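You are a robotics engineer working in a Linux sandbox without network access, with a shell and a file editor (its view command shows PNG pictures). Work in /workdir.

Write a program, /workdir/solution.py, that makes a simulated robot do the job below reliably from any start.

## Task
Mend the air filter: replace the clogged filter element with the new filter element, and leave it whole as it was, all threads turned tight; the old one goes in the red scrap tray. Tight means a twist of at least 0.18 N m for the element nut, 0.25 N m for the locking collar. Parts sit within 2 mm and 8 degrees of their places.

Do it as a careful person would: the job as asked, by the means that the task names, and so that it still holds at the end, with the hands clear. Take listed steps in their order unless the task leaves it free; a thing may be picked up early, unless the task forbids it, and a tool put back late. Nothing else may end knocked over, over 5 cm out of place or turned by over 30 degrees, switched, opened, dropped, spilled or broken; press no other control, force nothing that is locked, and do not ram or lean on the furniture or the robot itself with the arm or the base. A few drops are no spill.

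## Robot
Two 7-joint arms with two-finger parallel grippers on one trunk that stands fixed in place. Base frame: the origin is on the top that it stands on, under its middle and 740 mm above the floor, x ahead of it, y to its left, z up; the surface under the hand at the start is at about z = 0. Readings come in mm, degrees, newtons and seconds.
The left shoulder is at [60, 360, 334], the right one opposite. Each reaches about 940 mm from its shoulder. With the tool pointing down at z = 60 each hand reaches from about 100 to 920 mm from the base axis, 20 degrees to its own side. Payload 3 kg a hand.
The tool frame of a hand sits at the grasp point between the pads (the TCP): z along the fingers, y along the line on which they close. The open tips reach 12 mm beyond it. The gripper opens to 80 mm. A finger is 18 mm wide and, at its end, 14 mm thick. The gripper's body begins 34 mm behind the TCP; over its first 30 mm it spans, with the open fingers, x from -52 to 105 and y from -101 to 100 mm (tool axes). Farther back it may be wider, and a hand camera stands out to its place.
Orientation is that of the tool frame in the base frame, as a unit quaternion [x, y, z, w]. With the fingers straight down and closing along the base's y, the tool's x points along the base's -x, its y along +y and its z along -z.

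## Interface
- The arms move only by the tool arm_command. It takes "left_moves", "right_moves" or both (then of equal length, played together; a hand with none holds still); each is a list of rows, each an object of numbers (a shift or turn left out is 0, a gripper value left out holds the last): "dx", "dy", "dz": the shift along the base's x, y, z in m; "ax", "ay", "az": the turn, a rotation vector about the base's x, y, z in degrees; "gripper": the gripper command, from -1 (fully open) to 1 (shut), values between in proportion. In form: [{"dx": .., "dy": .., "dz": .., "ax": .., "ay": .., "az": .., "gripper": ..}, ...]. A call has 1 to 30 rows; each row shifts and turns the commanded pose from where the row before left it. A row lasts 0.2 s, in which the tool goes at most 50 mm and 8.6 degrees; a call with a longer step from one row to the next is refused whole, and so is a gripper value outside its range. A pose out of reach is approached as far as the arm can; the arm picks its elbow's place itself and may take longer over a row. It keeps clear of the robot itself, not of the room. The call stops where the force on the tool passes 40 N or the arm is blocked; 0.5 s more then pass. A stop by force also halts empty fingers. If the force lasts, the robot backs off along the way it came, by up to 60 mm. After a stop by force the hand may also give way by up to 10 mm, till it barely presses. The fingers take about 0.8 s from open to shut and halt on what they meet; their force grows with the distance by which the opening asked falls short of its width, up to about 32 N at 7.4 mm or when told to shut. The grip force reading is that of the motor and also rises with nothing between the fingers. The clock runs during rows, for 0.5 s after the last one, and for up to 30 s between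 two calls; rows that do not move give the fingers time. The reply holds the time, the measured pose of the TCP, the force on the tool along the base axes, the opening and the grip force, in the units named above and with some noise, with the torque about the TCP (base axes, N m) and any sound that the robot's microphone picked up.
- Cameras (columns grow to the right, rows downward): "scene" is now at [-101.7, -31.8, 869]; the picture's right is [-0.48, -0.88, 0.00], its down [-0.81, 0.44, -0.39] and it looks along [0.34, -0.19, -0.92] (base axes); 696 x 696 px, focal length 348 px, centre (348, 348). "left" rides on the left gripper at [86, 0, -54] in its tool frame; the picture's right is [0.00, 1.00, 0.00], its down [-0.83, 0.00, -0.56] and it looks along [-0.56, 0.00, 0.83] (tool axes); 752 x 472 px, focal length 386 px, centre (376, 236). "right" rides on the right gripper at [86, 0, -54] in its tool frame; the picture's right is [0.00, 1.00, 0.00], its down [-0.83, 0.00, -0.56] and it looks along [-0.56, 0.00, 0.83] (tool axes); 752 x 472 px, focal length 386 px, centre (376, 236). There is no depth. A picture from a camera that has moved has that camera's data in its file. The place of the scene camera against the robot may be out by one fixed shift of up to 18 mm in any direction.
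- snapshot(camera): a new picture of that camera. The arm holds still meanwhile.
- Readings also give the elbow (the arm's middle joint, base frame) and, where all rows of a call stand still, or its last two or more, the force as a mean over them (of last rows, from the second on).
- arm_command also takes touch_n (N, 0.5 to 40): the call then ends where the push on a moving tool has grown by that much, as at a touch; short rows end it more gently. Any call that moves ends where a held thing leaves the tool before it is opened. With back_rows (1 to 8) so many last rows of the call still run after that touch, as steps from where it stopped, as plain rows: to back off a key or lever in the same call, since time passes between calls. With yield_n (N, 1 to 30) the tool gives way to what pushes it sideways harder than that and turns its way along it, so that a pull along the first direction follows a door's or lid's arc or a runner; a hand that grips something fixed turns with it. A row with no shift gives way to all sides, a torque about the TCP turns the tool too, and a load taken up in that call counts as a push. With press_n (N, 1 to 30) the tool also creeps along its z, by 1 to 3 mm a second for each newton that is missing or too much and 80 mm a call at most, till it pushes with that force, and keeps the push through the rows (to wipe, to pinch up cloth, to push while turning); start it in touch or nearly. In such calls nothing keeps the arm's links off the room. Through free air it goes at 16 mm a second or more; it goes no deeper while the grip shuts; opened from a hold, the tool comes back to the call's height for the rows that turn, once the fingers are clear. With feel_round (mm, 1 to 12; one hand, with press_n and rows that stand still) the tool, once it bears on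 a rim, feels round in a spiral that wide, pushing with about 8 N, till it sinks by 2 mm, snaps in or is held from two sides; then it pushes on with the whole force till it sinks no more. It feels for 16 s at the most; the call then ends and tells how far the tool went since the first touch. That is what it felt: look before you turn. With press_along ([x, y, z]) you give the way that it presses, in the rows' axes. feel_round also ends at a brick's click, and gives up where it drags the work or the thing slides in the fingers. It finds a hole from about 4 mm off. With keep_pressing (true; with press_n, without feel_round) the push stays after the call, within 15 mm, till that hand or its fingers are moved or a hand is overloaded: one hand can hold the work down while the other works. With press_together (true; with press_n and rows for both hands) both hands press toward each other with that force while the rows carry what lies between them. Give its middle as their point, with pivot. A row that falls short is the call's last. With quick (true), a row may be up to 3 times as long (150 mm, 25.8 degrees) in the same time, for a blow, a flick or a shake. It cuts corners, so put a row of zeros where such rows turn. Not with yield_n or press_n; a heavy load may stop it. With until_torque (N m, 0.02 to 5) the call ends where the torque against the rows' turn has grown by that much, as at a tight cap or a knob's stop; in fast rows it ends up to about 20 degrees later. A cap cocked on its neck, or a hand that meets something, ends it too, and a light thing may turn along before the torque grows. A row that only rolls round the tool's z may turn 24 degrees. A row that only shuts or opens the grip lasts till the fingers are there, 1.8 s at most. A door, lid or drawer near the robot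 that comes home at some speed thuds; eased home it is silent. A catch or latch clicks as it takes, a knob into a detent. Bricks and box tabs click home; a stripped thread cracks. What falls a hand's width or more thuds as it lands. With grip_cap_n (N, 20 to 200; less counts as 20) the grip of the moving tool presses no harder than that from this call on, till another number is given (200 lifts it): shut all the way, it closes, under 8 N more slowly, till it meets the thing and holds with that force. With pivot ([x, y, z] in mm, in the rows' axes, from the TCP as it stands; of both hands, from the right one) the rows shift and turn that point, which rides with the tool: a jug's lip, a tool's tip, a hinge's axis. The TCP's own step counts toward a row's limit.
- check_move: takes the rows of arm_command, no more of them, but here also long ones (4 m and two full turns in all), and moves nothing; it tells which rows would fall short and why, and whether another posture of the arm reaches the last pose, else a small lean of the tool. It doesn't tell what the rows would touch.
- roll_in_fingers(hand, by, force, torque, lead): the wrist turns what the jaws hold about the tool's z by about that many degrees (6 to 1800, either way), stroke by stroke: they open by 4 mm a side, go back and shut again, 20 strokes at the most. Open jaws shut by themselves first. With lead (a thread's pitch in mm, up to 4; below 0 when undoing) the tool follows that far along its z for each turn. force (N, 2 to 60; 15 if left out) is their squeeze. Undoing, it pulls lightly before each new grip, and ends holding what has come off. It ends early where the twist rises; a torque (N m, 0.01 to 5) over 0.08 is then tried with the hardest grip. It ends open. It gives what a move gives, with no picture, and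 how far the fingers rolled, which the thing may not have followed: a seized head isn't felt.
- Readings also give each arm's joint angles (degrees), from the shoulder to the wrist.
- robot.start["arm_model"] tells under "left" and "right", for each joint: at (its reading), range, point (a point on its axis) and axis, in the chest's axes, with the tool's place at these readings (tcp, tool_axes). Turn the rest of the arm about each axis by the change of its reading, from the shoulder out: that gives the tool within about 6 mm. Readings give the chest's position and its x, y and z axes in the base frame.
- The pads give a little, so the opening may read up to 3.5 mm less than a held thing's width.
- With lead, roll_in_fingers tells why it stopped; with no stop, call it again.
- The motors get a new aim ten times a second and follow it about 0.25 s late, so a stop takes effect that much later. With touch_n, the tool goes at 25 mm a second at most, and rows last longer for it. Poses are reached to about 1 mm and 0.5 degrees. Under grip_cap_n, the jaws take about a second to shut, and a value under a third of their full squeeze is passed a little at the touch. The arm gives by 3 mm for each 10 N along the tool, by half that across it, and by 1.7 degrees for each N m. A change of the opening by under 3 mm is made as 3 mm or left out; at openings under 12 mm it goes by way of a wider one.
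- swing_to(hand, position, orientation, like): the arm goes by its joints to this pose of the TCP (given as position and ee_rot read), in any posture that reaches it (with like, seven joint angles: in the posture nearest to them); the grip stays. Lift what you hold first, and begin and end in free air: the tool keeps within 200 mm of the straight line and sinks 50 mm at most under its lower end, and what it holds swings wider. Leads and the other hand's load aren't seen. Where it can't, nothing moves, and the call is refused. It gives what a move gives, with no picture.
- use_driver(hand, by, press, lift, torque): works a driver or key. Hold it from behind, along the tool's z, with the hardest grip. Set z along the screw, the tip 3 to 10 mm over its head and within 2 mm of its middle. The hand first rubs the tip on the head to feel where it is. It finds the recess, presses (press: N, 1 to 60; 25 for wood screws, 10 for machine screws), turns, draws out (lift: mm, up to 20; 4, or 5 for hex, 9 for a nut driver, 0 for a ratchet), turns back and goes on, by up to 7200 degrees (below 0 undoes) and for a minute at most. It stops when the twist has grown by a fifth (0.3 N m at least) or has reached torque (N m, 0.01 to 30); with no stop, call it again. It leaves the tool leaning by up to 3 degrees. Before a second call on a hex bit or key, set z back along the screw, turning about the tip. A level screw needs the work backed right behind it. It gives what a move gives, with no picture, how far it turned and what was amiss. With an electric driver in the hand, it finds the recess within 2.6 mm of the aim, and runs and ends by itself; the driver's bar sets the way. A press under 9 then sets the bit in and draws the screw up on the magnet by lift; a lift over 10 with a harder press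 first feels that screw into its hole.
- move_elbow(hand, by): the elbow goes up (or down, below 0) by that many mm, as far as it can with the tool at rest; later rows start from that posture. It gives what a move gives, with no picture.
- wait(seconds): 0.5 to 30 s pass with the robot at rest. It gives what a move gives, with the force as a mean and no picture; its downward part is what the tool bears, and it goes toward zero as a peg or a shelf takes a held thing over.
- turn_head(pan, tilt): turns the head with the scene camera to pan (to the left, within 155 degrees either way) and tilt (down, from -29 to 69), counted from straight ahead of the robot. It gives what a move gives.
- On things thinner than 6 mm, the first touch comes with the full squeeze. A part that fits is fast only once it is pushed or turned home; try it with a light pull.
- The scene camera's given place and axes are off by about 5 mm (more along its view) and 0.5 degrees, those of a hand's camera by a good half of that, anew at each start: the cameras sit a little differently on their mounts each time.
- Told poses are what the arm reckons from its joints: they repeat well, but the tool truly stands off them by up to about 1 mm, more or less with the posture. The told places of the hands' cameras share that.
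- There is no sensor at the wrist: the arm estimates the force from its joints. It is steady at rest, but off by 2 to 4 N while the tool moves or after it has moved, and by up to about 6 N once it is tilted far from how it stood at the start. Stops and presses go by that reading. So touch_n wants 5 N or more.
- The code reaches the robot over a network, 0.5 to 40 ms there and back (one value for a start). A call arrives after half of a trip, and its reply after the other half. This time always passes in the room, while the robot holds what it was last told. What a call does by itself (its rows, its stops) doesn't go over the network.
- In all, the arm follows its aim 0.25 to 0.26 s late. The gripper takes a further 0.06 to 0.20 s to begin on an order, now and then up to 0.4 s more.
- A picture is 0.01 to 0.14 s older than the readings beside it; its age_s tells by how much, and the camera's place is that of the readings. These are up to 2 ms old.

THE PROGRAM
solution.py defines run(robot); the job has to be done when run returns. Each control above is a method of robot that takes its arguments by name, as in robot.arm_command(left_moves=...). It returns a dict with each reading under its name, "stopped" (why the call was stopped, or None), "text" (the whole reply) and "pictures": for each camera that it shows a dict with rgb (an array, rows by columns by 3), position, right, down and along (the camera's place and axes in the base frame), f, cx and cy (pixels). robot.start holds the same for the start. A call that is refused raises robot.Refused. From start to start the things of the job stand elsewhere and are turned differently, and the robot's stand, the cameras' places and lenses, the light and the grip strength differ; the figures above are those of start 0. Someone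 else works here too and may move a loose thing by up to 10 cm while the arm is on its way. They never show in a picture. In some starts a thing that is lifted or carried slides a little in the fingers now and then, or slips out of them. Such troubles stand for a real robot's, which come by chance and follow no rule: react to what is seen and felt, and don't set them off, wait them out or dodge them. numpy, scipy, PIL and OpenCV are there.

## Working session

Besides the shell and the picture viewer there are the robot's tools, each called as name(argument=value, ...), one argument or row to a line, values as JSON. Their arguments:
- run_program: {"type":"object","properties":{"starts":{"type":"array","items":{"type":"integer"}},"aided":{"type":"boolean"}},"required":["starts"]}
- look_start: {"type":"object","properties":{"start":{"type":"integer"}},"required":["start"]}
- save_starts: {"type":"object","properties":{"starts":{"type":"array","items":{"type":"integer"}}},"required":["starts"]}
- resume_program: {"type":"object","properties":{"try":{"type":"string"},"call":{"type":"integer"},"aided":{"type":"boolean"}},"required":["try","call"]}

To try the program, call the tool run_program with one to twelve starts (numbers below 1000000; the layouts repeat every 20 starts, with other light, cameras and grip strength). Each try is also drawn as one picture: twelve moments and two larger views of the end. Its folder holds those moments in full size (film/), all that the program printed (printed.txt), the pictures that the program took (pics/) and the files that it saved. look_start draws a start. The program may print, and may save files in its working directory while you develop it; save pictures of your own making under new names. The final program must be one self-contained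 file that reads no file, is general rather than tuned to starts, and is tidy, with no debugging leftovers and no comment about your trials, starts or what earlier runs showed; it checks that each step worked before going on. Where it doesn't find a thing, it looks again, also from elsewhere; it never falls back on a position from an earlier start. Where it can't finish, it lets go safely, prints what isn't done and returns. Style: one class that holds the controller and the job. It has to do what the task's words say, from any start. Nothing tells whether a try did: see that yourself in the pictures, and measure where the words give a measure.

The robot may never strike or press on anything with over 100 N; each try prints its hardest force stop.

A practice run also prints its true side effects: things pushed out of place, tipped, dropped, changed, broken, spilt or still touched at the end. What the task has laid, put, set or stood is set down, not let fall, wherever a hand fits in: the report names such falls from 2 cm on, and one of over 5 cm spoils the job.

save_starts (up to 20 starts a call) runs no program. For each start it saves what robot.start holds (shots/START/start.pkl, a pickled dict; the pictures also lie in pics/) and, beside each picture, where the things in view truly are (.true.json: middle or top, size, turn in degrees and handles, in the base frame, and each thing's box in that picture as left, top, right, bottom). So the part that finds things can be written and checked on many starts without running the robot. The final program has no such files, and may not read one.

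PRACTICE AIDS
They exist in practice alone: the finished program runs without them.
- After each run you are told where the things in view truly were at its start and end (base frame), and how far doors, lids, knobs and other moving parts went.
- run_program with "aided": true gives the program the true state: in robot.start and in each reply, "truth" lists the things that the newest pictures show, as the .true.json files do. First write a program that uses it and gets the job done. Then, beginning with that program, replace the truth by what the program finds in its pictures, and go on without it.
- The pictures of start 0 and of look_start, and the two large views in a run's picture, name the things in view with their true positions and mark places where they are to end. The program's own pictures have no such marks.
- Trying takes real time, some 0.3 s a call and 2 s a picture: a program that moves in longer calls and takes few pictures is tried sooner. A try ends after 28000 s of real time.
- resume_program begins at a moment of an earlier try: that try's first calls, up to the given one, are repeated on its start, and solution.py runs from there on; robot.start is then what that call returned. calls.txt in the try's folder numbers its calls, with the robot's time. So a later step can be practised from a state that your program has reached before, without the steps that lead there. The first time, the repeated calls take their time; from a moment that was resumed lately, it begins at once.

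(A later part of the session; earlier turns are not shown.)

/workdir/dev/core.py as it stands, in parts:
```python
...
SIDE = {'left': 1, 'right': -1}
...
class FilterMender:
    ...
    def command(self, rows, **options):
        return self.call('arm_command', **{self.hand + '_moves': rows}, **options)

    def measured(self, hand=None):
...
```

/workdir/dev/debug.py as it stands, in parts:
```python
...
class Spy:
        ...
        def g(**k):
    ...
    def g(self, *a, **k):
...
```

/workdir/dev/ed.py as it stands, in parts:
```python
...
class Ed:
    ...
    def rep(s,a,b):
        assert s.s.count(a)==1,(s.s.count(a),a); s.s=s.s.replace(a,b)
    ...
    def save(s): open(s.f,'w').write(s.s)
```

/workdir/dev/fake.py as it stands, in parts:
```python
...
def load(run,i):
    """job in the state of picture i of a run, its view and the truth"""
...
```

```bash
cd /workdir; sed -n 900,950p dev/core.py; cat dev/debug.py; cat dev/mk.sh; cat dev/ed.py; ls runs | tail -30
```

```text
        self.grip(80)
        self.go(*self.route(way[0]), *way[1:3])
        try:
            self.go(way[3], step=20)
            self.raise_elbow()
            work('collar', low, high)
        finally:
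            self.grip(80)
            self.go(self.astride('collar', way[3][3], 360))
            self.raise_elbow()
            self.go(at_height(way[3], 90), *way[2::-1], step=30)

    # ------------------------------------------------------------------ the job

    def fasten(self, name):
        """Put on the nut or the bowl and turn its thread tight; if that fails, seat it anew."""
        def work():
            self.bring(name, 'filter')
            if name == 'nut':
                self.tighten_nut()
            else:
                self.turn_collar(self.tighten)
        self.persist(3, work, lambda: self.bring(name, 'bench'))

    def mend(self):
        steps = [('look over the bench', self.survey, ())]
        steps += [('take off the ' + name, self.bring, (name, 'bench')) for name in ('bowl', 'nut', 'baffle', 'seal')]
        steps += [('put the old element in the tray', self.bring, ('old element', 'tray'))]
        steps += [('fit the ' + name, self.bring, (name, 'filter')) for name in ('new element', 'seal', 'baffle')]
        steps += [('fit and tighten the nut', self.fasten, ('nut',)),
                  ('fit the bowl and tighten the collar', self.fasten, ('bowl',))]
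        for index, (_, step, arguments) in enumerate(steps):
            try:
                step(*arguments)
            except (RuntimeError, self.robot.Refused) as mishap:
                print('Stopped: %s. Not done: %s.' % (mishap, ', '.join(s[0] for s in steps[index:])))
                try:
                    self.empty_hand()
                except (RuntimeError, self.robot.Refused) as mishap:
                    print('The hand is not clear: %s.' % mishap)
                return
        print('The filter is mended.')


def run(robot):
    FilterMender(robot).mend()


# ======================================================================== development only
import pickle, time, traceback, functools
np.set_printoptions(precision=1, suppress=True, linewidth=220)
TRUE = {'bowl': 'clear filter bowl', 'nut': 'element nut', 'baffle': 'baffle disc', 'seal': 'element seal',
        'old element': 'clogged filter element', 'new element': 'new filter element'}
SHORT = {v: k for k, v in TRUE.items()}; SHORT.update({'locking collar': 'collar', 'slotted guard': 'guard', 'red scrap tray': 'tray', 'filter leaflet': 'leaflet', 'swirl ring': 'swirl'})
LOG = open('log.txt', 'w', buffering=1)
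class Spy:
    def __init__(s, robot):
        s._r = robot; s.start = robot.start; s.Refused = robot.Refused; s.n = 0; s.t = 0; s.pics = 0; s.T = {}; s.job = None; s.off = None; s.now = {}
        s.note(robot.start)
    def log(s, *a): print('%4d %6.1f' % (s.n, s.t), *a, file=LOG)
    def note(s, rep):
        j = s.job
        s.now = {SHORT[t['name']]: t for t in rep.get('truth', []) if t['name'] in SHORT}
        for n, t in s.now.items():
            o = s.T.get(n); s.T[n] = t
            mine = j and (j.held or getattr(j, 'busy', None) or ('nut' if 'nut' in j.fitted and 'bowl' not in j.fitted else None))
            if o and j and not (n == mine or (mine == 'bowl' and n in ('collar', 'guard')) or n == 'collar' and j.aim[j.hand][5] > 60):
                d = np.array(t['centre']) - o['centre']
                if (np.abs(d).max() > 3 or abs(t['tilt'] - o['tilt']) > 5) and n not in ('collar', 'guard'): s.log('   !! MOVED', n, o['centre'], '->', t['centre'], 'tilt', t['tilt'], 'yaw', o['yaw'], t['yaw'])
        if j and j.held and j.held in s.now and 'left_position' in rep:
            t = s.now[j.held]; R = Rotation.from_quat(rep[j.hand + '_ee_rot'])
            off = np.r_[R.inv().apply(np.array(t['centre']) - rep[j.hand + '_position']), t['tilt']]
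            if s.off is None or np.abs(off - s.off)[:3].max() > 1.7 or abs(off - s.off)[3] > 2.5:
                s.log('   held' if s.off is None else '   !! SLID', j.held, off, 'tcp', np.array(rep[j.hand + '_position']), 'w', rep[j.hand + '_grip_width']); s.off = off
        if j and not j.held: s.off = None
    def __getattr__(s, name):
        f = getattr(s._r, name)
        def g(**k):
            s.n += 1
            rep = f(**k); s.t = rep.get('time', s.t)
            if name == 'check_move': return rep
            s.note(rep); j = s.job; h = j.hand
            if name == 'snapshot':
                p = dict(rep['pictures'][k['camera']]); cv2.imwrite('p%03d.png' % s.pics, p.pop('rgb')[..., ::-1])
                state = {k: v for k, v in vars(j).items() if k not in ('robot', 'readings', 'free', 'fixtures', 'leaflet')}
                state['readings'] = {k: v for k, v in j.readings.items() if k not in ('pictures', 'truth', 'arm_model')}
                pickle.dump((p, s.now, state), open('p%03d.pkl' % s.pics, 'wb')); s.pics += 1
                return rep
            extra = [x for x in rep['text'].split('\n') if not x.startswith(('stops so', 'time', 'left_', 'right_', 'left joints', 'right joints', 'chest', 'head', 'stopped'))]
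            if rep['stopped'] or extra or name not in ('arm_command', 'move_elbow'):
                s.log('     ', name if name != 'arm_command' else '', {a: b for a, b in k.items() if 'moves' not in a and a != 'hand'}, 'p', np.array(rep[h + '_position']), 'F', rep[h + '_ft_force'], 'Tz', rep[h + '_torque'][2], 'w', rep[h + '_grip_width'],
                      (rep['stopped'] or '').replace('the force on the tool ', '')[:140].split('; the comm')[0], *[e[:160] for e in extra], *([s.now.get('nut', {}).get(k) for k in ('centre', 'yaw')] if 'roll' in name else []))
            return rep
        return g
def traced(name):
    f = getattr(FilterMender, name)
    @functools.wraps(f)
    def g(self, *a, **k):
        s = self.robot
        if name == 'take': self.busy = a[0]
        if name in ('bring', 'search', 'turn_collar', 'empty_hand', 'take', 'survey'): s.log('>>', name, *[x for x in a if isinstance(x, (str, np.ndarray))], self.hand)
        try: r = f(self, *a, **k)
        except RuntimeError as e:
            if not getattr(e, 'told', 0): s.log('   !! FAIL in', name, ':', e); e.told = 1
            raise
        finally:
            if name == 'bring': self.busy = None
        if name == 'look':
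            out = []
            for n in r[1]:
                t = s.now.get(n); est = self.tray.mean(0) if n == 'tray' else self.places[n]
                out.append('%s %s' % (n, (est[:2] - t['centre'][:2]) if t else est[:2]))
            s.log('   look p%03d' % (s.pics - 1), self.aim[self.hand], '; '.join(out))
        elif name == 'calibrate': s.log('   calibrate', self.hand, self.axes[self.hand], np.round(self.mount[self.hand], 2).tolist(), 'true', s.T.get('collar', {}).get('centre'))
        elif name == 'map_bench':
            pickle.dump((self.free, self.fixtures, self.leaflet), open('bench.pkl', 'wb'))
            L = self.leaflet; t = s.T.get('leaflet')
            s.log('   leaflet', None if L is None else (L[0], L[L[:, 2] == 0][-1]), t and (t['centre'], t['yaw']), 'fixtures', len(self.fixtures))
        elif name in ('collar_arc', 'plan'): s.log('  ', name, self.hand, r)
        elif name == 'stroke':
            t = s.now.get(a[0], {})
            if not r[1] or a[0] == 'nut' or s.n % 7 == 0: s.log('   stroke', a[0], np.round(r[0]), r[1], 'undone %.0f' % self.undone[a[0]], 'F', self.readings[self.hand + '_ft_force'], 'yaw', t.get('yaw'), 'z', t.get('centre', [0] * 3)[2], 'elbow', np.round(self.readings[self.hand + '_elbow']))
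        elif name in ('bring', 'turn_collar'):
            s.log('   done', {n: (t['centre'], t['yaw'], t['tilt']) for n, t in s.T.items() if n == (a[0] if name == 'bring' else 'collar')})
        return r
    setattr(FilterMender, name, g)
for _n in TRACE if 'TRACE' in globals() else ('bring', 'search', 'turn_collar', 'empty_hand', 'take', 'survey', 'look', 'calibrate', 'map_bench', 'collar_arc', 'plan', 'stroke', 'fit', 'set_down', 'approach'):
    if hasattr(FilterMender, _n): traced(_n)
def run(robot):
    s = Spy(robot); t0 = time.process_time()
    job = s.job = FilterMender(s)
    try: (experiment if 'experiment' in globals() else FilterMender.mend)(job)
    except Exception: s.log(traceback.format_exc()); print(traceback.format_exc()[-300:])
    s.log('END cpu %.0f' % (time.process_time() - t0), {n: (t['centre'], t['yaw'], t['tilt']) for n, t in s.T.items()})
#!/bin/sh
cd /workdir; cat dev/core.py dev/debug.py $1 > solution.py; python -m py_compile solution.py
import re
class Ed:
    def __init__(s,f='/workdir/dev/core.py'): s.f=f; s.s=open(f).read()
    def rep(s,a,b):
        assert s.s.count(a)==1,(s.s.count(a),a); s.s=s.s.replace(a,b)
    def method(s,name,text):
        """replace a whole method (text may hold several, or be empty)"""
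        m=re.search(r'^(    @\w+\n)?    def %s\(.*?(?=^    def |^    @|^    # -----|^\n\ndef |\Z)'%name,s.s,re.S|re.M); assert m,name
        tail='' if s.s[m.end():].startswith('\n\ndef') else '\n'
        s.s=s.s[:m.start()]+(text.strip('\n')+'\n'+tail if text else '')+s.s[m.end():]
    def save(s): open(s.f,'w').write(s.s)
020_start5
020_start6
020_start7
021_start0
021_start10
021_start11
021_start12
021_start13
021_start14
021_start2
021_start5
021_start8
021_start9
022_start0
023_start11
024_start12
024_start19
024_start2
025_start21
025_start22
025_start23
025_start24
025_start26
025_start27
025_start32
025_start35
025_start36
025_start37
025_start38
025_start39
```

```bash
cd /workdir/runs; grep -c . 025_*/log.txt; grep -h '!! MOVED\|!! SLID' 025_*/log.txt | head -40; echo; for d in 025_*; do echo $d; grep '!! FAIL' $d/log.txt | cut -c1-100 | head -4; done
```

```text
025_start21/log.txt:165
025_start22/log.txt:617
025_start23/log.txt:526
025_start24/log.txt:132
025_start26/log.txt:249
025_start27/log.txt:112
025_start32/log.txt:546
025_start35/log.txt:171
025_start36/log.txt:127
025_start37/log.txt:202
025_start38/log.txt:137
025_start39/log.txt:103
 311  337.2    !! SLID bowl [ 0.8  0.2 47.8  0. ] tcp [ 324.3 -167.6  102.8] w 58.5
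 376  475.3    !! SLID nut [0. 0. 8. 0.] tcp [211. 152.  16.] w 44.0
 518  665.5    !! SLID nut [133.4 114.1 146.   82. ] tcp [233.1  57.  159.9] w 0.0
 519  667.0    !! SLID nut [126.1 124.4 149.   43. ] tcp [233.   57.  159.9] w 0.0
 655  719.5    !! SLID nut [-1.2  0.3  4.9 43. ] tcp [196.8  86.1  14.9] w 44.4
 922  992.2    !! SLID nut [ 2.  -1.1  4.2 46. ] tcp [280.6   9.6 142.2] w 23.1
 934 1015.8    !! SLID nut [ 1.1 -8.8  6.3  0. ] tcp [196.3  87.9  14.4] w 44.0
 543  549.3    !! MOVED bowl [279.0, 60.0, 115.0] -> [280.0, 60.0, 111.0] tilt 0 yaw -88.0 -88.0
 616  867.8    !! SLID seal [ 1.6 -0.2  9.2  4. ] tcp [229.7  10.1 139.2] w 20.2
 617  872.0    !! SLID seal [ 0.9 -0.4  9.   1. ] tcp [229.3   9.2 119. ] w 23.2
 693  652.3    !! MOVED bowl [280.0, 59.0, 115.0] -> [280.0, 60.0, 111.0] tilt 0 yaw -87.0 -88.0
 856 1052.3    !! SLID nut [104.8  -6.4 151.8 180. ] tcp [324.9 -17.3 159.4] w 0.0
1050 1266.3    !! MOVED new element [362.0, 67.0, 18.0] -> [280.0, 60.0, 88.0] tilt 0 yaw -146.0 -135.0
1061 1280.6    !! SLID nut [ -3.4  -0.3   6.8 174. ] tcp [279.8  60.  141.8] w 24.8
1069 1293.2    !! MOVED old element [280.0, 60.0, 88.0] -> [213.0, -111.0, 22.0] tilt 0 yaw -90.0 -153.0
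1071 1297.6    !! SLID nut [ -4.1  -0.1   6.2 180. ] tcp [340.1 -40.7  14.2] w 24.5
1100 1335.6    !! SLID nut [ -3.2   0.1   6.8 175. ] tcp [279.   59.7 141.8] w 25.2
1110 1352.5    !! SLID nut [ -4.3   0.1   6.2 180. ] tcp [340.4 -39.7  14.2] w 24.8
1177 1444.8    !! SLID nut [ -3.6   0.    7.2 177. ] tcp [279.7  59.7 142.2] w 25.2
1187 1461.5    !! SLID nut [ -3.8  -0.2   6.2 180. ] tcp [339.8 -39.6  14.2] w 25.2
1318 1618.6    !! SLID nut [ -4.1   0.3   6.8 171. ] tcp [278.3  59.2 139.8] w 24.8
1319 1625.1    !! SLID nut [ -3.6   0.1   6.7 163. ] tcp [280.9  59.8 139.7] w 24.8
1328 1635.2    !! SLID nut [ -3.    0.4   6.1 179. ] tcp [340.6 -39.6  16.1] w 24.5
1470 1834.9    !! SLID nut [ -3.7  -0.    7.4 175. ] tcp [279.6  59.7 142.4] w 24.1
1534 1918.1    !! SLID nut [ -3.5  -0.5   7.3 176. ] tcp [278.5  59.2 141.3] w 24.1
1544 1935.0    !! SLID nut [ -3.4   0.6   6.7 180. ] tcp [340.  -39.7  14.7] w 24.1
1673 2095.8    !! SLID nut [ -3.   -0.2   7.4 176. ] tcp [279.2  60.  142.4] w 24.1
1683 2106.9    !! SLID nut [ -2.7   0.5   6.9 180. ] tcp [339.4 -39.4  14.9] w 44.2
1713 2151.0    !! SLID nut [ -3.3  -0.1   7.3 177. ] tcp [279.5  59.9 142.3] w 24.8
1722 2161.5    !! SLID nut [ -4.1  -0.2   6.6 180. ] tcp [340.  -39.8  14.6] w 24.8
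1754 2201.9    !! SLID nut [ -3.2   0.6   7.4 175. ] tcp [279.2  60.3 142.4] w 24.5
1755 2208.5    !! SLID nut [ -3.2  -0.1   7.6 169. ] tcp [279.4  59.9 141.6] w 24.1
1765 2219.3    !! SLID nut [ -2.7   0.9   8.4 180. ] tcp [340.6 -40.   16.4] w 44.2
1836 2320.5    !! SLID nut [ -4.2   0.3   7.8 177. ] tcp [279.4  60.6 142.8] w 25.2
1843 2327.7    !! SLID nut [ -4.1   0.2   7.1 180. ] tcp [339.3 -40.5  15.1] w 25.2
 579  620.4    !! MOVED bowl [281.0, 60.0, 115.0] -> [280.0, 60.0, 111.0] tilt 0 yaw -87.0 -87.0
 761  961.6    !! SLID nut [0.4 0.7 6.9 0. ] tcp [280.1  60.8 140.9] w 44.2
 852 1135.2    !! SLID bowl [-1.6  1.9 43.4  0. ] tcp [277.1  58.3 154.3] w 57.8
 601  641.6    !! MOVED bowl [230.0, 11.0, 115.0] -> [230.0, 10.0, 111.0] tilt 0 yaw -90.0 -90.0

025_start21
 253  278.1    !! FAIL in take : the left hand did not get through
 305  328.7    !! FAIL in take : the left hand did not get through
 357  379.5    !! FAIL in take : the left hand did not get through
 509  619.7    !! FAIL in take : the left hand did not get through
025_start22
 279  298.9    !! FAIL in plan : the right hand did not get through
 283  303.5    !! FAIL in plan : the right hand did not get through
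 287  307.5    !! FAIL in plan : the right hand did not get through
 291  312.1    !! FAIL in plan : the right hand did not get through
025_start23
 291  306.1    !! FAIL in take : the left hand did not get through
 337  356.3    !! FAIL in take : the left hand did not get through
 456  552.0    !! FAIL in take : the left hand did not get through
 490  617.8    !! FAIL in take : the left hand did not get through
025_start24
 194  223.1    !! FAIL in take : the left hand did not get through
 242  266.5    !! FAIL in take : the left hand did not get through
 298  319.1    !! FAIL in take : the left hand did not get through
 358  375.6    !! FAIL in take : the left hand did not get through
025_start26
 312  413.1    !! FAIL in take : the left hand did not get through
 339  460.7    !! FAIL in take : the left hand did not get through
 377  529.2    !! FAIL in take : the left hand did not get through
 394  557.2    !! FAIL in take : the left hand did not get through
025_start27
 294  307.8    !! FAIL in take : the left hand did not get through
 363  368.4    !! FAIL in take : the left hand did not get through
 421  418.0    !! FAIL in take : the left hand did not get through
 484  471.1    !! FAIL in take : the left hand did not get through
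025_start32
 384  413.8    !! FAIL in take : the left hand did not get through
 440  464.8    !! FAIL in take : the left hand did not get through
 498  518.0    !! FAIL in take : the left hand did not get through
 554  567.9    !! FAIL in take : the left hand did not get through
025_start35
 282  322.3    !! FAIL in take : the left hand did not get through
 338  379.0    !! FAIL in take : the left hand did not get through
 388  432.2    !! FAIL in take : the left hand did not get through
 442  487.5    !! FAIL in take : the left hand did not get through
025_start36
 250  291.2    !! FAIL in take : the left hand did not get through
 301  342.6    !! FAIL in take : the left hand did not get through
 354  394.8    !! FAIL in take : the left hand did not get through
 407  448.1    !! FAIL in take : the left hand did not get through
025_start37
 376  407.1    !! FAIL in take : the left hand did not get through
 510  609.4    !! FAIL in take : the left hand did not get through
 551  694.3    !! FAIL in take : the left hand did not get through
 573  726.3    !! FAIL in take : the left hand did not get through
025_start38
 185  213.5    !! FAIL in take : the left hand did not get through
 249  273.0    !! FAIL in take : the left hand did not get through
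 311  331.1    !! FAIL in take : the left hand did not get through
 362  376.3    !! FAIL in take : the left hand did not get through
025_start39
 254  296.0    !! FAIL in take : the left hand did not get through
 308  349.3    !! FAIL in take : the left hand did not get through
 360  401.3    !! FAIL in take : the left hand did not get through
 441  483.7    !! FAIL in take : the left hand did not get through
```

```bash
cd /workdir/runs; grep -v 'hardest press\|move_elbow' 025_start24/log.txt | cut -c1-250 | sed -n 1,60p; echo; diff <(sed -n '/def take/,/def let_go/p' ../dev/core_v1.py) <(sed -n '/def take/,/def let_go/p' ../dev/core.py); sed -n '/def turn_collar/,/def mend/p' ../dev/core_v1.py | head -120
```

```text
   0    0.0 >> survey left
  24   18.3    calibrate left [280.5  59.1   0. ] [0.75, 1.24, -0.11, 0.05, -0.05, -0.0] true [280.0, 60.0, 58.0]
  24   18.3    leaflet (array([ 418.8, -223.1,    0. ]), array([520.4, 199.9,   0. ])) ([559.0, -35.0, 133.0], -104.0) fixtures 934
  24   18.3 >> bring bowl bench left
  24   18.3 >> turn_collar left
  28   20.2    look p008 [ 410.2   68.2  300.  -176.     0.     0. ] tray [-1.1 -1.3]; new element [-2.5 -2.4]
  45   25.3    collar_arc left (np.int64(35), np.int64(95))
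  63   50.2    stroke collar 60.0 True undone 120 F [-5.3, 4.6, -0.5] yaw 32.0 z 59.0 elbow [274. 304. 574.]
  70   59.5    stroke collar 60.0 True undone 180 F [-4.1, 9.4, 7.2] yaw 91.0 z 59.0 elbow [273. 305. 575.]
 126  130.6    stroke collar 60.0 True undone 600 F [-1.0, 3.8, -0.3] yaw 153.0 z 61.0 elbow [278. 319. 574.]
 182  211.5    done {'collar': ([280.0, 60.0, 63.0], -83.0, 0)}
 184  211.5    plan left [280.5  59.1 153.5 -53.8   0.    0. ]
 191  218.1 >> take bowl [280.5  59.1 153.5 -53.8   0.    0. ] left
 194  223.1    held bowl [ 2.   0.1 43.4  0. ] tcp [280.8  59.4 158.4] w 37.4
 194  223.1        {'touch_n': 12} p [280.8  59.4 158.4] F [0.2, 0.1, -2.1] Tz 0.0 w 37.4 stopped in row 3 (left hand): changed by as much as was asked
 194  223.1    !! FAIL in take : the left hand did not get through
 194  223.1 >> empty_hand left
 195  224.6       wait {'seconds': 1.0} p [280.8  59.5 158.3] F [0.2, 0.0, -2.2] Tz -0.03 w 37.4 
 197  227.1 >> turn_collar left
 202  230.6    look p009 [204.3 164.4 300.  -54.1   0.    0. ] tray [ 1.5 -1. ]; new element [ 1.5 -3.2]
 219  232.9    collar_arc left (np.int64(35), np.int64(95))
 230  250.6        {'touch_n': 7} p [280.2  61.   65.5] F [-1.7, 2.7, 0.1] Tz 0.27 w 57.8 stopped in row 5 (left hand): changed by as much as was asked
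 233  257.4    done {'collar': ([280.0, 60.0, 63.0], -78.0, 0)}
 235  257.4    plan left [280.5  59.1 153.5 -53.8   0.    0. ]
 239  262.1 >> take bowl [280.5  59.1 153.5 -53.8   0.    0. ] left
 242  266.5    held bowl [ 0.8 -0.1 43.   0. ] tcp [280.6  59.4 158. ] w 37.4
 242  266.5        {'touch_n': 12} p [280.6  59.4 158. ] F [1.1, 0.7, -3.0] Tz 0.2 w 37.4 stopped in row 3 (left hand): changed by as much as was asked
 242  266.5    !! FAIL in take : the left hand did not get through
 242  266.5 >> empty_hand left
 243  268.0       wait {'seconds': 1.0} p [280.7  59.5 158. ] F [1.2, 0.7, -2.7] Tz 0.22 w 37.4 
 245  270.5 >> turn_collar left
 250  273.9    look p010 [204.1 164.3 300.  -54.    0.    0. ] tray [ 1.7 -1.3]; new element [ 1.6 -3.5]
 267  275.9    collar_arc left (np.int64(35), np.int64(95))
 277  291.1        {'touch_n': 7} p [280.5  60.7  64.6] F [-2.8, 5.4, 0.4] Tz 0.44 w 57.8 stopped in row 3 (left hand): changed by as much as was asked
 290  310.8    done {'collar': ([280.0, 60.0, 63.0], -17.0, 0)}
 292  310.8    plan left [280.5  59.1 153.5 -53.8   0.    0. ]
 295  314.7 >> take bowl [280.5  59.1 153.5 -53.8   0.    0. ] left
 298  319.1    held bowl [ 2.  -0.3 43.9  0. ] tcp [280.6  59.5 158.9] w 37.4
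 298  319.1        {'touch_n': 12} p [280.6  59.5 158.9] F [1.0, 0.7, -1.1] Tz 0.14 w 37.4 stopped in row 3 (left hand): changed by as much as was asked
 298  319.1    !! FAIL in take : the left hand did not get through
 298  319.1 >> empty_hand left
 299  320.7       wait {'seconds': 1.0} p [280.5  59.5 158.8] F [1.0, 0.5, -1.2] Tz 0.15 w 37.4 
 301  323.0 >> turn_collar left
 306  326.3    look p011 [204.1 164.3 300.  -54.    0.    0. ] tray [ 1.6 -1.3]; new element [ 1.7 -3.6]
 323  328.3    collar_arc left (np.int64(35), np.int64(95))
 336  345.6    stroke collar 59.0 True undone 1139 F [-1.7, -0.4, 0.2] yaw -16.0 z 63.0 elbow [255. 272. 581.]
 337  346.7        {'touch_n': 7} p [280.5  61.6  64.9] F [-2.7, 4.4, 1.9] Tz 0.47 w 58.1 stopped in row 3 (left hand): changed by as much as was asked
 350  367.0    done {'collar': ([280.0, 60.0, 63.0], 45.0, 0)}
 352  367.0    plan left [280.5  59.1 153.5 -53.8   0.    0. ]
 355  370.7 >> take bowl [280.5  59.1 153.5 -53.8   0.    0. ] left
 358  375.6    held bowl [ 1.6 -0.4 43.7  0. ] tcp [280.4  60.  158.7] w 37.4
 358  375.6        {'touch_n': 12} p [280.4  60.  158.7] F [1.3, 0.9, -1.3] Tz 0.11 w 37.4 stopped in row 3 (left hand): changed by as much as was asked
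 358  375.6    !! FAIL in take : the left hand did not get through
 358  375.6 >> empty_hand left
 359  377.2       wait {'seconds': 1.0} p [280.4  60.  158.5] F [1.3, 0.9, -1.4] Tz 0.09 w 37.4 
 361  379.4 >> turn_collar left
 366  383.0    look p012 [203.6 163.9 300.  -53.7   0.    0. ] tray [ 1.6 -0.7]; new element [ 1.6 -3.1]
 383  385.0    collar_arc left (np.int64(35), np.int64(95))
 395  401.9        {'touch_n': 7} p [280.   62.1  65.6] F [-0.4, 3.2, -0.3] Tz 0.21 w 58.1 stopped in row 3 (left hand): changed by as much as was asked
 404  413.9        {'touch_n': 7} p [280.4  61.9  67.6] F [-1.5, 3.6, -1.3] Tz 0.18 w 57.5 stopped in row 5 (left hand): passed its limit at 40 N (the readings are from after the stop)

3a4
>         self.missed.append(grasp)
5c6
<             raise RuntimeError('the fingers met something over the %s' % name)
---
>             raise RuntimeError('the fingers did not get down to the %s' % name)
7c8
<             self.unscrew_nut()
---
>             self.undo(name, *self.nut_arc())
11a13
>         self.missed.pop()
14a17
>             self.loose.clear()
    def turn_collar(self, work):
        """Take a level hand to the collar, do the work there, and take it out again."""
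        self.grip(80)
        self.lookout(pose(raised(self.axis, 300), self.aim[self.hand][3]))
        low, high = self.collar_arc()
        if self.hand not in self.axes:
            self.calibrate(self.axis)
        way = self.way_in(5 * round((low + high) / 10))
        self.grip(80, grip_cap_n=200)
        self.go(*self.route(way[0]), *way[1:3])
        try:
            self.go(way[3], step=20)
            work(low, high)
        finally:
            self.grip(80)
            self.go(*self.swing(way[3][3], way[3][2], 8), at_height(way[3], 150), *way[2::-1], step=30)

    def swing(self, yaw, z, gap=3):
        start = self.aim[self.hand][3]
        return [self.beside(y, z, gap) for y in np.linspace(start, yaw, int(abs(yaw - start) / 7.5) + 2)[1:]]

    def stroke(self, start, end, z, **options):
        """Take a new hold of the collar and turn it; gives the angle and whether it went the whole way."""
        self.grip(COLLAR_WIDTH + 14)
        self.go(*self.swing(start, z))
        self.settle(self.beside(start, z))
        if abs(self.grip(0) - COLLAR_WIDTH) > 4:
            raise RuntimeError('the fingers did not close on the collar')
        arrived = self.move(*self.swing(end, z), **options)
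        return abs(self.measured()[3] - start), arrived

    def undo_collar(self, low, high):
        turned = 0
        while turned < 2200:
            z = COLLAR_GRIP + min(turned / 360, 3) * COLLAR_PITCH
            angle, arrived = self.stroke(low, high, z)
            if not arrived:
                raise RuntimeError('the collar does not turn')
            turned += angle
            if turned > 1000:
                loose = self.move(self.beside(high, z + 4), step=1, touch_n=7)
                self.move(self.beside(high, z), step=1, touch_n=7)
                if loose:
                    self.turns['collar'] = turned
                    return
        raise RuntimeError('the collar does not come off')

    def tighten_collar(self, low, high):
        turned, stalls = 0, 0
        while turned < self.turns['collar'] + 800:
            left = max(self.turns['collar'] - turned, 0)
            z = COLLAR_GRIP + min(left / 360, 3) * COLLAR_PITCH
            angle, arrived = self.stroke(high, low, z, turn=8.2 if left > 260 else 3.8, until_torque=0.5)
            turned += angle
            stalls = stalls + 1 if not arrived and angle < 8 else 0
            if stalls == 2:
                if turned < self.turns['collar'] - 500:
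                    raise RuntimeError('the collar jams before it is down')
                return
        raise RuntimeError('the collar does not take its thread')

    # ------------------------------------------------------------------ the job

    def mend(self):
```

```bash
cd /workdir/runs; grep -v 'hardest press' 021_start0/log.txt | cut -c1-220 | sed -n 1,32p; sed -n 128,160p 021_start0/calls.txt | cut -c1-260; echo; sed -n 170,196p 025_start24/calls.txt | cut -c1-260
```

```text
   0    0.0 >> survey left
  24   16.7    calibrate left [280.2 -40.1   0. ] [0.47, -2.77, 1.6, 0.09, 0.24, 0.02] true [280.0, -40.0, 58.0]
  24   16.7    leaflet (array([ 519.3, -352. ,    0. ]), array([534.5,  82.8,   0. ])) ([618.0, -143.0, 133.0], -92.0) fixtures 1030
  24   16.7 >> turn_collar left
  28   18.5    look p008 [ 409.9  -31.   300.  -176.     0.     0. ] tray [ 1.3 -0.7]; new element [-0. -2.]
  48   23.6    collar_arc left (np.int64(25), np.int64(105))
 112  131.4    stroke 80.0 True F [-5.6, 0.8, 3.3] 73.0
 123  150.3        {'touch_n': 7} p [279.1 -36.6  65. ] F [-4.0, -2.2, 2.0] Tz 0.31 w 57.9 stopped in row 3 (left hand): changed by as much as was asked
 133  163.0    stroke 80.0 True F [-3.2, 0.3, 1.4] -47.0
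 137  172.2    done {'collar': ([280.0, -40.0, 63.0], -46.0, 0)} {'collar': np.float64(1121.6843671051806)}
 137  172.2 >> bring bowl bench left
 139  172.2    plan left [280.2 -40.1 153.5 -46.2   0.    0. ]
 144  177.2 >> take bowl [280.2 -40.1 153.5 -46.2   0.    0. ] left
 147  185.2    held bowl [ 0.7  0.4 43.4  0. ] tcp [280.1 -40.6 247.4] w 37.8
 151  186.8    look p009 [151.9 108.4 242.5 -52.4   0.    0. ] tray [-1.6  4. ]
 153  191.1        {'touch_n': 6} p [179.4  71.2  98. ] F [-0.9, -1.9, 0.5] Tz -0.03 w 37.8 stopped in row 9 (left hand): changed by as much as was asked
 156  193.3    look p010 [179.4  71.2 137.5 -52.5  -0.   -0.3] bowl [-0.2 -0. ]; new element [ 1.9 -1.6]
 156  193.3    done {'bowl': ([180.0, 71.0, 55.0], -96.0, 0)} 
 156  193.3 >> bring nut bench left
 158  193.3    plan left [ 280.2  -40.1  135.2 -181.2    0.     0. ]
 161  199.0 >> take nut [ 280.2  -40.1  135.2 -181.2    0.     0. ] left
 163  265.6       roll_in_fingers {'by': -1800, 'force': 32, 'lead': -1.25} p [280.  -39.7 137.5] F [-1.0, -1.0, -0.7] Tz -0.07 w 39.4  fingers rolled: -940.0 strokes: 6 [280.0, -40.0, 133.0] 131.0
 164  339.1       roll_in_fingers {'by': -1800, 'force': 32, 'lead': -1.25} p [280.2 -39.7 145.3] F [-0.5, -2.2, -1.1] Tz -0.05 w 25.3 it has come off its thread and is still held fingers rolled: -890.0 strokes: 6 [280.0
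 165  339.9    held nut [ 0.1 -0.4  6.1  1. ] tcp [279.9 -39.6 147.1] w 25.3
 169  341.2    look p011 [ 187.8 -122.3  158.2   15.8    0.     0. ] tray [-0.3 -2.3]; new element [ 1.1 -0.2]
 171  345.3        {'touch_n': 6} p [ 195.9 -119.7   12.9] F [-1.5, -1.7, 2.1] Tz 0.06 w 25.3 stopped in row 10 (left hand): changed by as much as was asked
 174  347.2    look p012 [ 195.9 -119.7   42.7   16.1   -0.1   -0.1] nut [ 0.2 -0.5]
 174  347.2    done {'nut': ([196.0, -120.0, 8.0], -73.0, 0)} 
 174  347.2 >> bring baffle bench left
 176  347.2    plan left [280.2 -40.1 127.2 -46.2   0.    0. ]
 180  352.5 >> take baffle [280.2 -40.1 127.2 -46.2   0.    0. ] left
 187  361.5    look p013 [ 396.4  -89.3  158.2 -188.8    0.     0. ] tray [-0.6 -1.8]; new element [-1.1 -1.9]
128 156.5 s arm_command
129 157.2 s arm_command
130 157.9 s arm_command
131 158.6 s arm_command
132 160.2 s arm_command
133 163.0 s arm_command
134 164.3 s arm_command
135 165.7 s arm_command
136 166.6 s arm_command
137 172.2 s arm_command
138 172.2 s check_move
139 172.2 s check_move
140 173.3 s arm_command
141 175.0 s arm_command
142 175.8 s arm_command
143 176.5 s arm_command
144 177.2 s arm_command
145 179.3 s arm_command
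146 180.9 s arm_command
147 185.2 s arm_command
148 185.3 s check_move
149 185.3 s check_move
150 186.8 s arm_command
151 186.8 s snapshot
152 188.6 s arm_command
153 191.1 s arm_command
154 192.2 s arm_command
155 193.3 s arm_command
156 193.3 s snapshot
157 193.4 s check_move
158 193.4 s check_move
159 194.4 s arm_command
160 198.3 s arm_command

170 191.5 s arm_command
171 193.2 s arm_command
172 195.4 s arm_command
173 196.2 s move_elbow
174 197.0 s arm_command
175 198.4 s arm_command
176 200.6 s arm_command
177 202.1 s arm_command
178 203.6 s arm_command
179 204.6 s arm_command
180 205.9 s arm_command
181 207.1 s move_elbow
182 211.5 s arm_command
183 211.5 s check_move
184 211.5 s check_move
185 212.5 s arm_command
186 214.4 s arm_command
187 215.2 s arm_command
188 215.9 s arm_command
189 216.7 s arm_command
190 217.4 s arm_command
191 218.1 s arm_command
192 220.3 s arm_command
193 221.9 s arm_command
194 223.1 s arm_command
195 224.6 s wait
196 225.8 s arm_command
```

```bash
cd /workdir; cat dev/x1.py; echo ------; cat dev/x2.py; echo -----; cat dev/fake.py; ls runs/025_start24 | head -40
```

```text
def experiment(j):
    s=j.robot; j.axes['left']=np.array([280,60,0.]); j.hand='left'
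    j.aim['left']=j.measured(); mid=j.middle_yaw(j.axis)
    tot=[0,None]
    def st():
        t=s.now['nut']
        if tot[1] is not None: tot[0]+=(t['yaw']-tot[1]+180)%360-180
        tot[1]=t['yaw']; return '%d/%d/%.2f'%(tot[0],t['centre'][2],j.readings['left_torque'][2])
    def stroke(sign,z,n=18,d=10):
        j.grip(40); j.settle(pose(raised(j.axis,z),mid-sign*95)); j.grip(0,grip_cap_n=200); out=[st()]
        for i in range(n):
            j.command([{'az':sign*d/2,'dz':sign*d/2/360*1.25e-3}]*2); out.append(st())
        j.aim['left']=j.measured(); print([k for k in s.now], j.readings.get('heard'))
        print(sign,*out,'| Fz',j.readings['left_ft_force'][2], {n:s.now[n]['yaw'] for n in ('baffle','seal','swirl') if n in s.now})
    for i in range(6): stroke(-1,max(135,136.5-0.5*i))
------
def experiment(j):
    j.survey(); 
    def st(tag):
        h=j.hand; r=j.readings; print(tag,'yaw %.0f z %.0f'%(j.aim[h][3],j.aim[h][2]),np.round(r[h+'_elbow']).astype(int),np.round(r[h+'_joint angles']).astype(int))
    right = j.axis[0]<200 or j.places['new element'][0]>350
    j.use('right' if right else 'left'); side=SIDE[j.hand]; j.grip(80)
    j.go(*j.route(pose(raised(j.axis,290)))); st('top')
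    def up(by):
        try: r=j.call('move_elbow',hand=j.hand,by=by); st('  up %s %s'%(by,[x[:90] for x in r['text'].split('\n') if 'elbow' in x and '_elbow' not in x]))
        except j.robot.Refused as e: print('refused',str(e)[:100])
    for p in (j.beside(50*side,260,10),): j.go(p); st('in')
    up(200)
    j.go(j.beside(85*side,200,10)); st('in'); up(200)
    j.go(j.beside(85*side,63,8),step=20); st('down'); up(200)
    for k in range(12):
        j.go(*j.swing(95*side,63)); 
        if k%4==0: st('hi')
        j.grip(72); j.grip(80)
        j.go(*j.swing(75*side,63)); 
        if k%4==0: st('lo')
    j.call('wait',seconds=8); st('wait'); up(200)
    j.go(j.beside(75*side,200,10),step=20); st('out'); up(200)
    j.go(j.beside(50*side,260,10)); st('out'); j.go(pose(raised(j.axis,290))); st('top')
-----
import sys,pickle,numpy as np,cv2,glob
sys.path.insert(0,'/workdir/dev')
import core
from core import *
np.set_printoptions(precision=1, suppress=True, linewidth=220)
class Fake:
    Refused=ValueError
    def __init__(s): s.start=pickle.load(open('/workdir/shots/0/start.pkl','rb')); s.q=[]
    def snapshot(s,camera): return {'pictures':{camera:s.q.pop(0)}}
def job():
    j=FilterMender(Fake()); j.go=lambda *a,**k:None; j.reachable=lambda *a:True; j.grip=lambda *a,**k:80; j.use=lambda h:None
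    return j
def load(run,i):
    """job in the state of picture i of a run, its view and the truth"""
    p,T,state=pickle.load(open(f'{run}/p{i:03d}.pkl','rb')); p['rgb']=cv2.imread(f'{run}/p{i:03d}.png')[...,::-1]
    j=job(); vars(j).update(state)
    try: j.free,j.fixtures,j.leaflet=pickle.load(open(f'{run}/bench.pkl','rb'))
    except OSError: pass
    j.robot.q=[p]*9
    return j,T,p
bench.pkl
calls.txt
film
film.png
log.txt
p000.pkl
p000.png
p001.pkl
p001.png
p002.pkl
p002.png
p003.pkl
p003.png
p004.pkl
p004.png
p005.pkl
p005.png
p006.pkl
p006.png
p007.pkl
p007.png
p008.pkl
p008.png
p009.pkl
p009.png
p010.pkl
p010.png
p011.pkl
p011.png
p012.pkl
p012.png
p013.pkl
p013.png
p014.pkl
p014.png
pics
printed.txt
solution.py
```

```bash
cd /workdir; python - <<'E'
import sys; sys.path.insert(0,'dev')
from ed import Ed
e=Ed('dev/debug.py')
e.rep("'head', 'stopped'))]","'head', 'stopped', 'hardest press')) and not (name == 'move_elbow' and 'out of reach' in x)]")
e.rep("def run(robot):","""def restore(j, run, i):
    p, T, state = pickle.load(open('/workdir/runs/%s/p%03d.pkl' % (run, i), 'rb')); state.pop('readings', None)
    vars(j).update(state); j.free, j.fixtures, j.leaflet = pickle.load(open('/workdir/runs/%s/bench.pkl' % run, 'rb'))
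    for h in SIDE: j.aim[h] = j.measured(h)
def run(robot):""")
e.save()
E
cat > dev/x3.py <<'E'
def experiment(j):
    s=j.robot; restore(j,'025_start24',8)
    def st():
        t=s.now.get('collar',{}); r=j.readings
        return '%.1f/%s/%s/%.0f'%(r['left_position'][2],t.get('centre',[0]*3)[2],t.get('yaw'),r['left_ft_force'][2])
    def steps(n,d):
        out=[]
        for i in range(n):
            r=j.command([{'dz':d/1000}]); out.append(st())
            if abs(r['left_ft_force'][2])>18: break
        print(d,*out)
    print(st(), j.readings['left_grip_width'])
    steps(8,1); steps(8,-1); steps(8,1); steps(11,-1); steps(11,1)
E
sh dev/mk.sh dev/x3.py; grep -n "hardest" runs/025_start24/log.txt | head -3
```

```text
(no output)
```

resume_program(
  try="025_start24",
  call=176,
  aided=true,
)

```text
start 24: the program ran to its end; ended at 235 s after 46 calls; force stops 0; side effects: lf collar is still touched; picture: runs/026_start24/film.png
truly, at the start (base frame, mm): new filter element middle [228.0, -130.0, 18.0], turned -81.0 degrees; clear filter bowl middle [280.0, 60.0, 111.0], turned -90.0 degrees; slotted guard middle [280.0, 60.0, 100.0], turned -90.0 degrees; element nut middle [280.0, 60.0, 129.0], turned -90.0 degrees; locking collar middle [280.0, 60.0, 58.0], turned -90.0 degrees; scrap top [326.0, -110.0, 4.0], turned -9.0 degrees; filter leaflet middle [559.0, -35.0, 133.0], turned -104.0 degrees; red scrap tray middle [326.0, -110.0, 11.0], turned -9.0 degrees; ribbed grip middle [398.0, 445.0, 54.0], turned -90.0 degrees
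truly, at the end (base frame, mm): new filter element middle [228.0, -130.0, 18.0], turned -81.0 degrees; clear filter bowl middle [280.0, 60.0, 111.0], turned -90.0 degrees; slotted guard middle [280.0, 60.0, 100.0], turned -90.0 degrees; element nut middle [280.0, 60.0, 129.0], turned -90.0 degrees; locking collar middle [280.0, 60.0, 71.0], turned -83.0 degrees; scrap top [326.0, -110.0, 4.0], turned -9.0 degrees; red scrap tray middle [326.0, -110.0, 11.0], turned -9.0 degrees; filter leaflet middle [559.0, -35.0, 133.0], turned -104.0 degrees; exhaust ring middle [246.0, 441.0, 20.0], turned -90.0 degrees; fleece disc middle [322.0, 445.0, 30.0], turned -90.0 degrees; ribbed grip middle [398.0, 445.0, 54.0], turned -90.0 degrees
65.4/63.0/-83.0/-0 58.1
1 66.2/64.0/-83.0/-1 67.0/64.0/-83.0/-2 68.1/65.0/-83.0/-2 69.0/66.0/-83.0/-2 70.0/67.0/-83.0/-1 71.0/68.0/-83.0/-1 71.7/69.0/-83.0/-1 72.7/70.0/-83.0/-2
-1 72.7/70.0/-83.0/-2 71.1/69.0/-83.0/-1 70.2/67.0/-83.0/-0 68.8/66.0/-83.0/-0 68.1/65.0/-83.0/0 67.2/65.0/-83.0/1 66.3/64.0/-83.0/1 66.1/64.0/-83.0/4
1 66.2/64.0/-83.0/1 67.2/65.0/-83.0/0 68.3/66.0/-83.0/-0 69.1/67.0/-83.0/-0 70.1/68.0/-83.0/-1 71.1/69.0/-83.0/-1 72.0/70.0/-83.0/-1 73.0/70.0/-83.0/-1
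-1 71.9/69.0/-83.0/-0 71.0/68.0/-83.0/0 70.3/68.0/-83.0/0 69.1/67.0/-83.0/0 68.1/66.0/-83.0/-0 67.0/64.0/-83.0/-0 66.2/64.0/-83.0/1 66.1/64.0/-83.0/4 65.5/63.0/-83.0/5 65.5/63.0/-83.0/9 65.5/63.0/-83.0/13
1 65.5/63.0/-83.0/8 65.5/63.0/-83.0/5 65.5/63.0/-83.0/-0 66.3/64.0/-83.0/0 67.6/65.0/-83.0/0 68.3/66.0/-83.0/0 69.4/67.0/-83.0/-0 70.2/68.0/-83.0/0 71.3/69.0/-83.0/-0 72.1/70.0/-83.0/-0 73.3/71.0/-83.0/-0
```

```bash
cd /workdir; cat > dev/x3.py <<'E'
def experiment(j):
    s=j.robot; restore(j,'025_start24',8)
    def st():
        t=s.now.get('collar',{}); b=s.now.get('bowl',{}); g=s.now.get('guard',{}); r=j.readings
        return '%.1f/b%s/g%s/c%s/%s/F%.0f'%(r['left_position'][2],b.get('centre',[0]*3)[2],g.get('centre',[0]*3)[2],t.get('centre',[0]*3)[2],t.get('yaw'),r['left_ft_force'][2])
    def steps(n,d):
        out=[]
        for i in range(n):
            r=j.command([{'dz':d/1000}]); out.append(st())
            if abs(r['left_ft_force'][2])>26: break
        print(d,*out)
    print(st(), j.readings['left_grip_width'], s.now)
    steps(20,1)
E
sh dev/mk.sh dev/x3.py
```

```text
(no output)
```

resume_program(
  try="025_start24",
  call=193,
  aided=true,
)

```text
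start 24: the program ran to its end; ended at 237 s after 20 calls; force stops 0; side effects: lf bowl is still touched; picture: runs/027_start24/film.png
truly, at the start (base frame, mm): new filter element middle [228.0, -130.0, 18.0], turned -81.0 degrees; clear filter bowl middle [280.0, 60.0, 111.0], turned -90.0 degrees; slotted guard middle [280.0, 60.0, 100.0], turned -90.0 degrees; element nut middle [280.0, 60.0, 129.0], turned -90.0 degrees; locking collar middle [280.0, 60.0, 58.0], turned -90.0 degrees; scrap top [326.0, -110.0, 4.0], turned -9.0 degrees; filter leaflet middle [559.0, -35.0, 133.0], turned -104.0 degrees; red scrap tray middle [326.0, -110.0, 11.0], turned -9.0 degrees; ribbed grip middle [398.0, 445.0, 54.0], turned -90.0 degrees
truly, at the end (base frame, mm): swirl ring middle [280.0, 60.0, 65.0], turned -90.0 degrees; new filter element middle [228.0, -130.0, 18.0], turned -81.0 degrees; element seal middle [280.0, 60.0, 110.0], turned -90.0 degrees; clear filter bowl middle [280.0, 60.0, 130.0], turned -90.0 degrees; slotted guard middle [280.0, 60.0, 119.0], turned -90.0 degrees; element nut middle [280.0, 60.0, 129.0], turned -90.0 degrees; locking collar middle [280.0, 60.0, 78.0], turned -83.0 degrees; clogged filter element middle [280.0, 60.0, 88.0], turned -90.0 degrees; scrap top [326.0, -110.0, 4.0], turned -9.0 degrees; red scrap tray middle [326.0, -110.0, 11.0], turned -9.0 degrees; filter leaflet middle [559.0, -35.0, 133.0], turned -104.0 degrees; exhaust ring middle [246.0, 441.0, 20.0], turned -90.0 degrees
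154.0/b111.0/g100.0/c63.0/-83.0/F1 37.4 {'swirl': {'name': 'swirl ring', 'centre': [280.0, 60.0, 65.0], 'size': [31.0, 29.0, 9.0], 'yaw': -90.0, 'tilt': 0, 'foot_top_z': [61.0, 70.0]}, 'new element': {'name': 'new filter element', 'centre': [228.0, -130.0, 18.0], 'size': [24.0, 23.0, 36.0], 'yaw': -81.0, 'tilt': 0, 'foot_top_z': [0.0, 36.0]}, 'seal': {'name': 'element seal', 'centre': [280.0, 60.0, 110.0], 'size': [24.0, 24.0, 8.0], 'yaw': -90.0, 'tilt': 0, 'foot_top_z': [106.0, 114.0]}, 'bowl': {'name': 'clear filter bowl', 'centre': [280.0, 60.0, 111.0], 'size': [49.0, 49.0, 109.0], 'yaw': -90.0, 'tilt': 0, 'foot_top_z': [56.0, 165.0]}, 'guard': {'name': 'slotted guard', 'centre': [280.0, 60.0, 100.0], 'size': [50.0, 50.0, 80.0], 'yaw': -90.0, 'tilt': 0, 'foot_top_z': [60.0, 140.0]}, 'nut': {'name': 'element nut', 'centre': [280.0, 60.0, 129.0], 'size': [26.0, 25.0, 15.0], 'yaw': -90.0, 'tilt': 0, 'foot_top_z': [122.0, 137.0]}, 'collar': {'name': 'locking collar', 'centre': [280.0, 60.0, 63.0], 'size': [59.0, 59.0, 17.0], 'yaw': -83.0, 'tilt': 0, 'foot_top_z': [54.0, 71.0]}, 'old element': {'name': 'clogged filter element', 'centre': [280.0, 60.0, 88.0], 'size': [24.0, 23.0, 36.0], 'yaw': -90.0, 'tilt': 0, 'foot_top_z': [70.0, 106.0]}, 'tray': {'name': 'red scrap tray', 'centre': [326.0, -110.0, 11.0], 'size': [100.0, 110.0, 22.0], 'yaw': -9.0, 'tilt': 0, 'foot_top_z': [0.0, 22.0]}, 'leaflet': {'name': 'filter leaflet', 'centre': [559.0, -35.0, 133.0], 'size': [420.0, 193.0, 265.0], 'yaw': -104.0, 'tilt': 0, 'foot_top_z': [0.0, 265.0]}}
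1 154.5/b111.0/g101.0/c63.0/-83.0/F-0 155.5/b112.0/g101.0/c63.0/-83.0/F0 156.6/b113.0/g102.0/c63.0/-83.0/F-1 157.5/b114.0/g104.0/c63.0/-83.0/F-2 158.4/b115.0/g104.0/c63.0/-83.0/F-2 158.5/b115.0/g104.0/c63.0/-83.0/F-4 160.7/b117.0/g107.0/c65.0/-83.0/F-2 161.6/b118.0/g108.0/c66.0/-83.0/F-2 162.7/b119.0/g109.0/c67.0/-83.0/F-2 163.6/b120.0/g110.0/c68.0/-83.0/F-1 164.6/b121.0/g110.0/c69.0/-83.0/F-1 165.6/b122.0/g111.0/c70.0/-83.0/F-1 166.8/b123.0/g113.0/c71.0/-83.0/F-1 167.6/b124.0/g114.0/c72.0/-83.0/F-0 168.3/b125.0/g114.0/c73.0/-83.0/F-1 169.8/b126.0/g116.0/c74.0/-83.0/F-1 170.5/b127.0/g117.0/c75.0/-83.0/F-1 171.3/b128.0/g117.0/c76.0/-83.0/F-1 172.9/b129.0/g119.0/c77.0/-83.0/F-1 173.2/b130.0/g119.0/c78.0/-83.0/F-2
```

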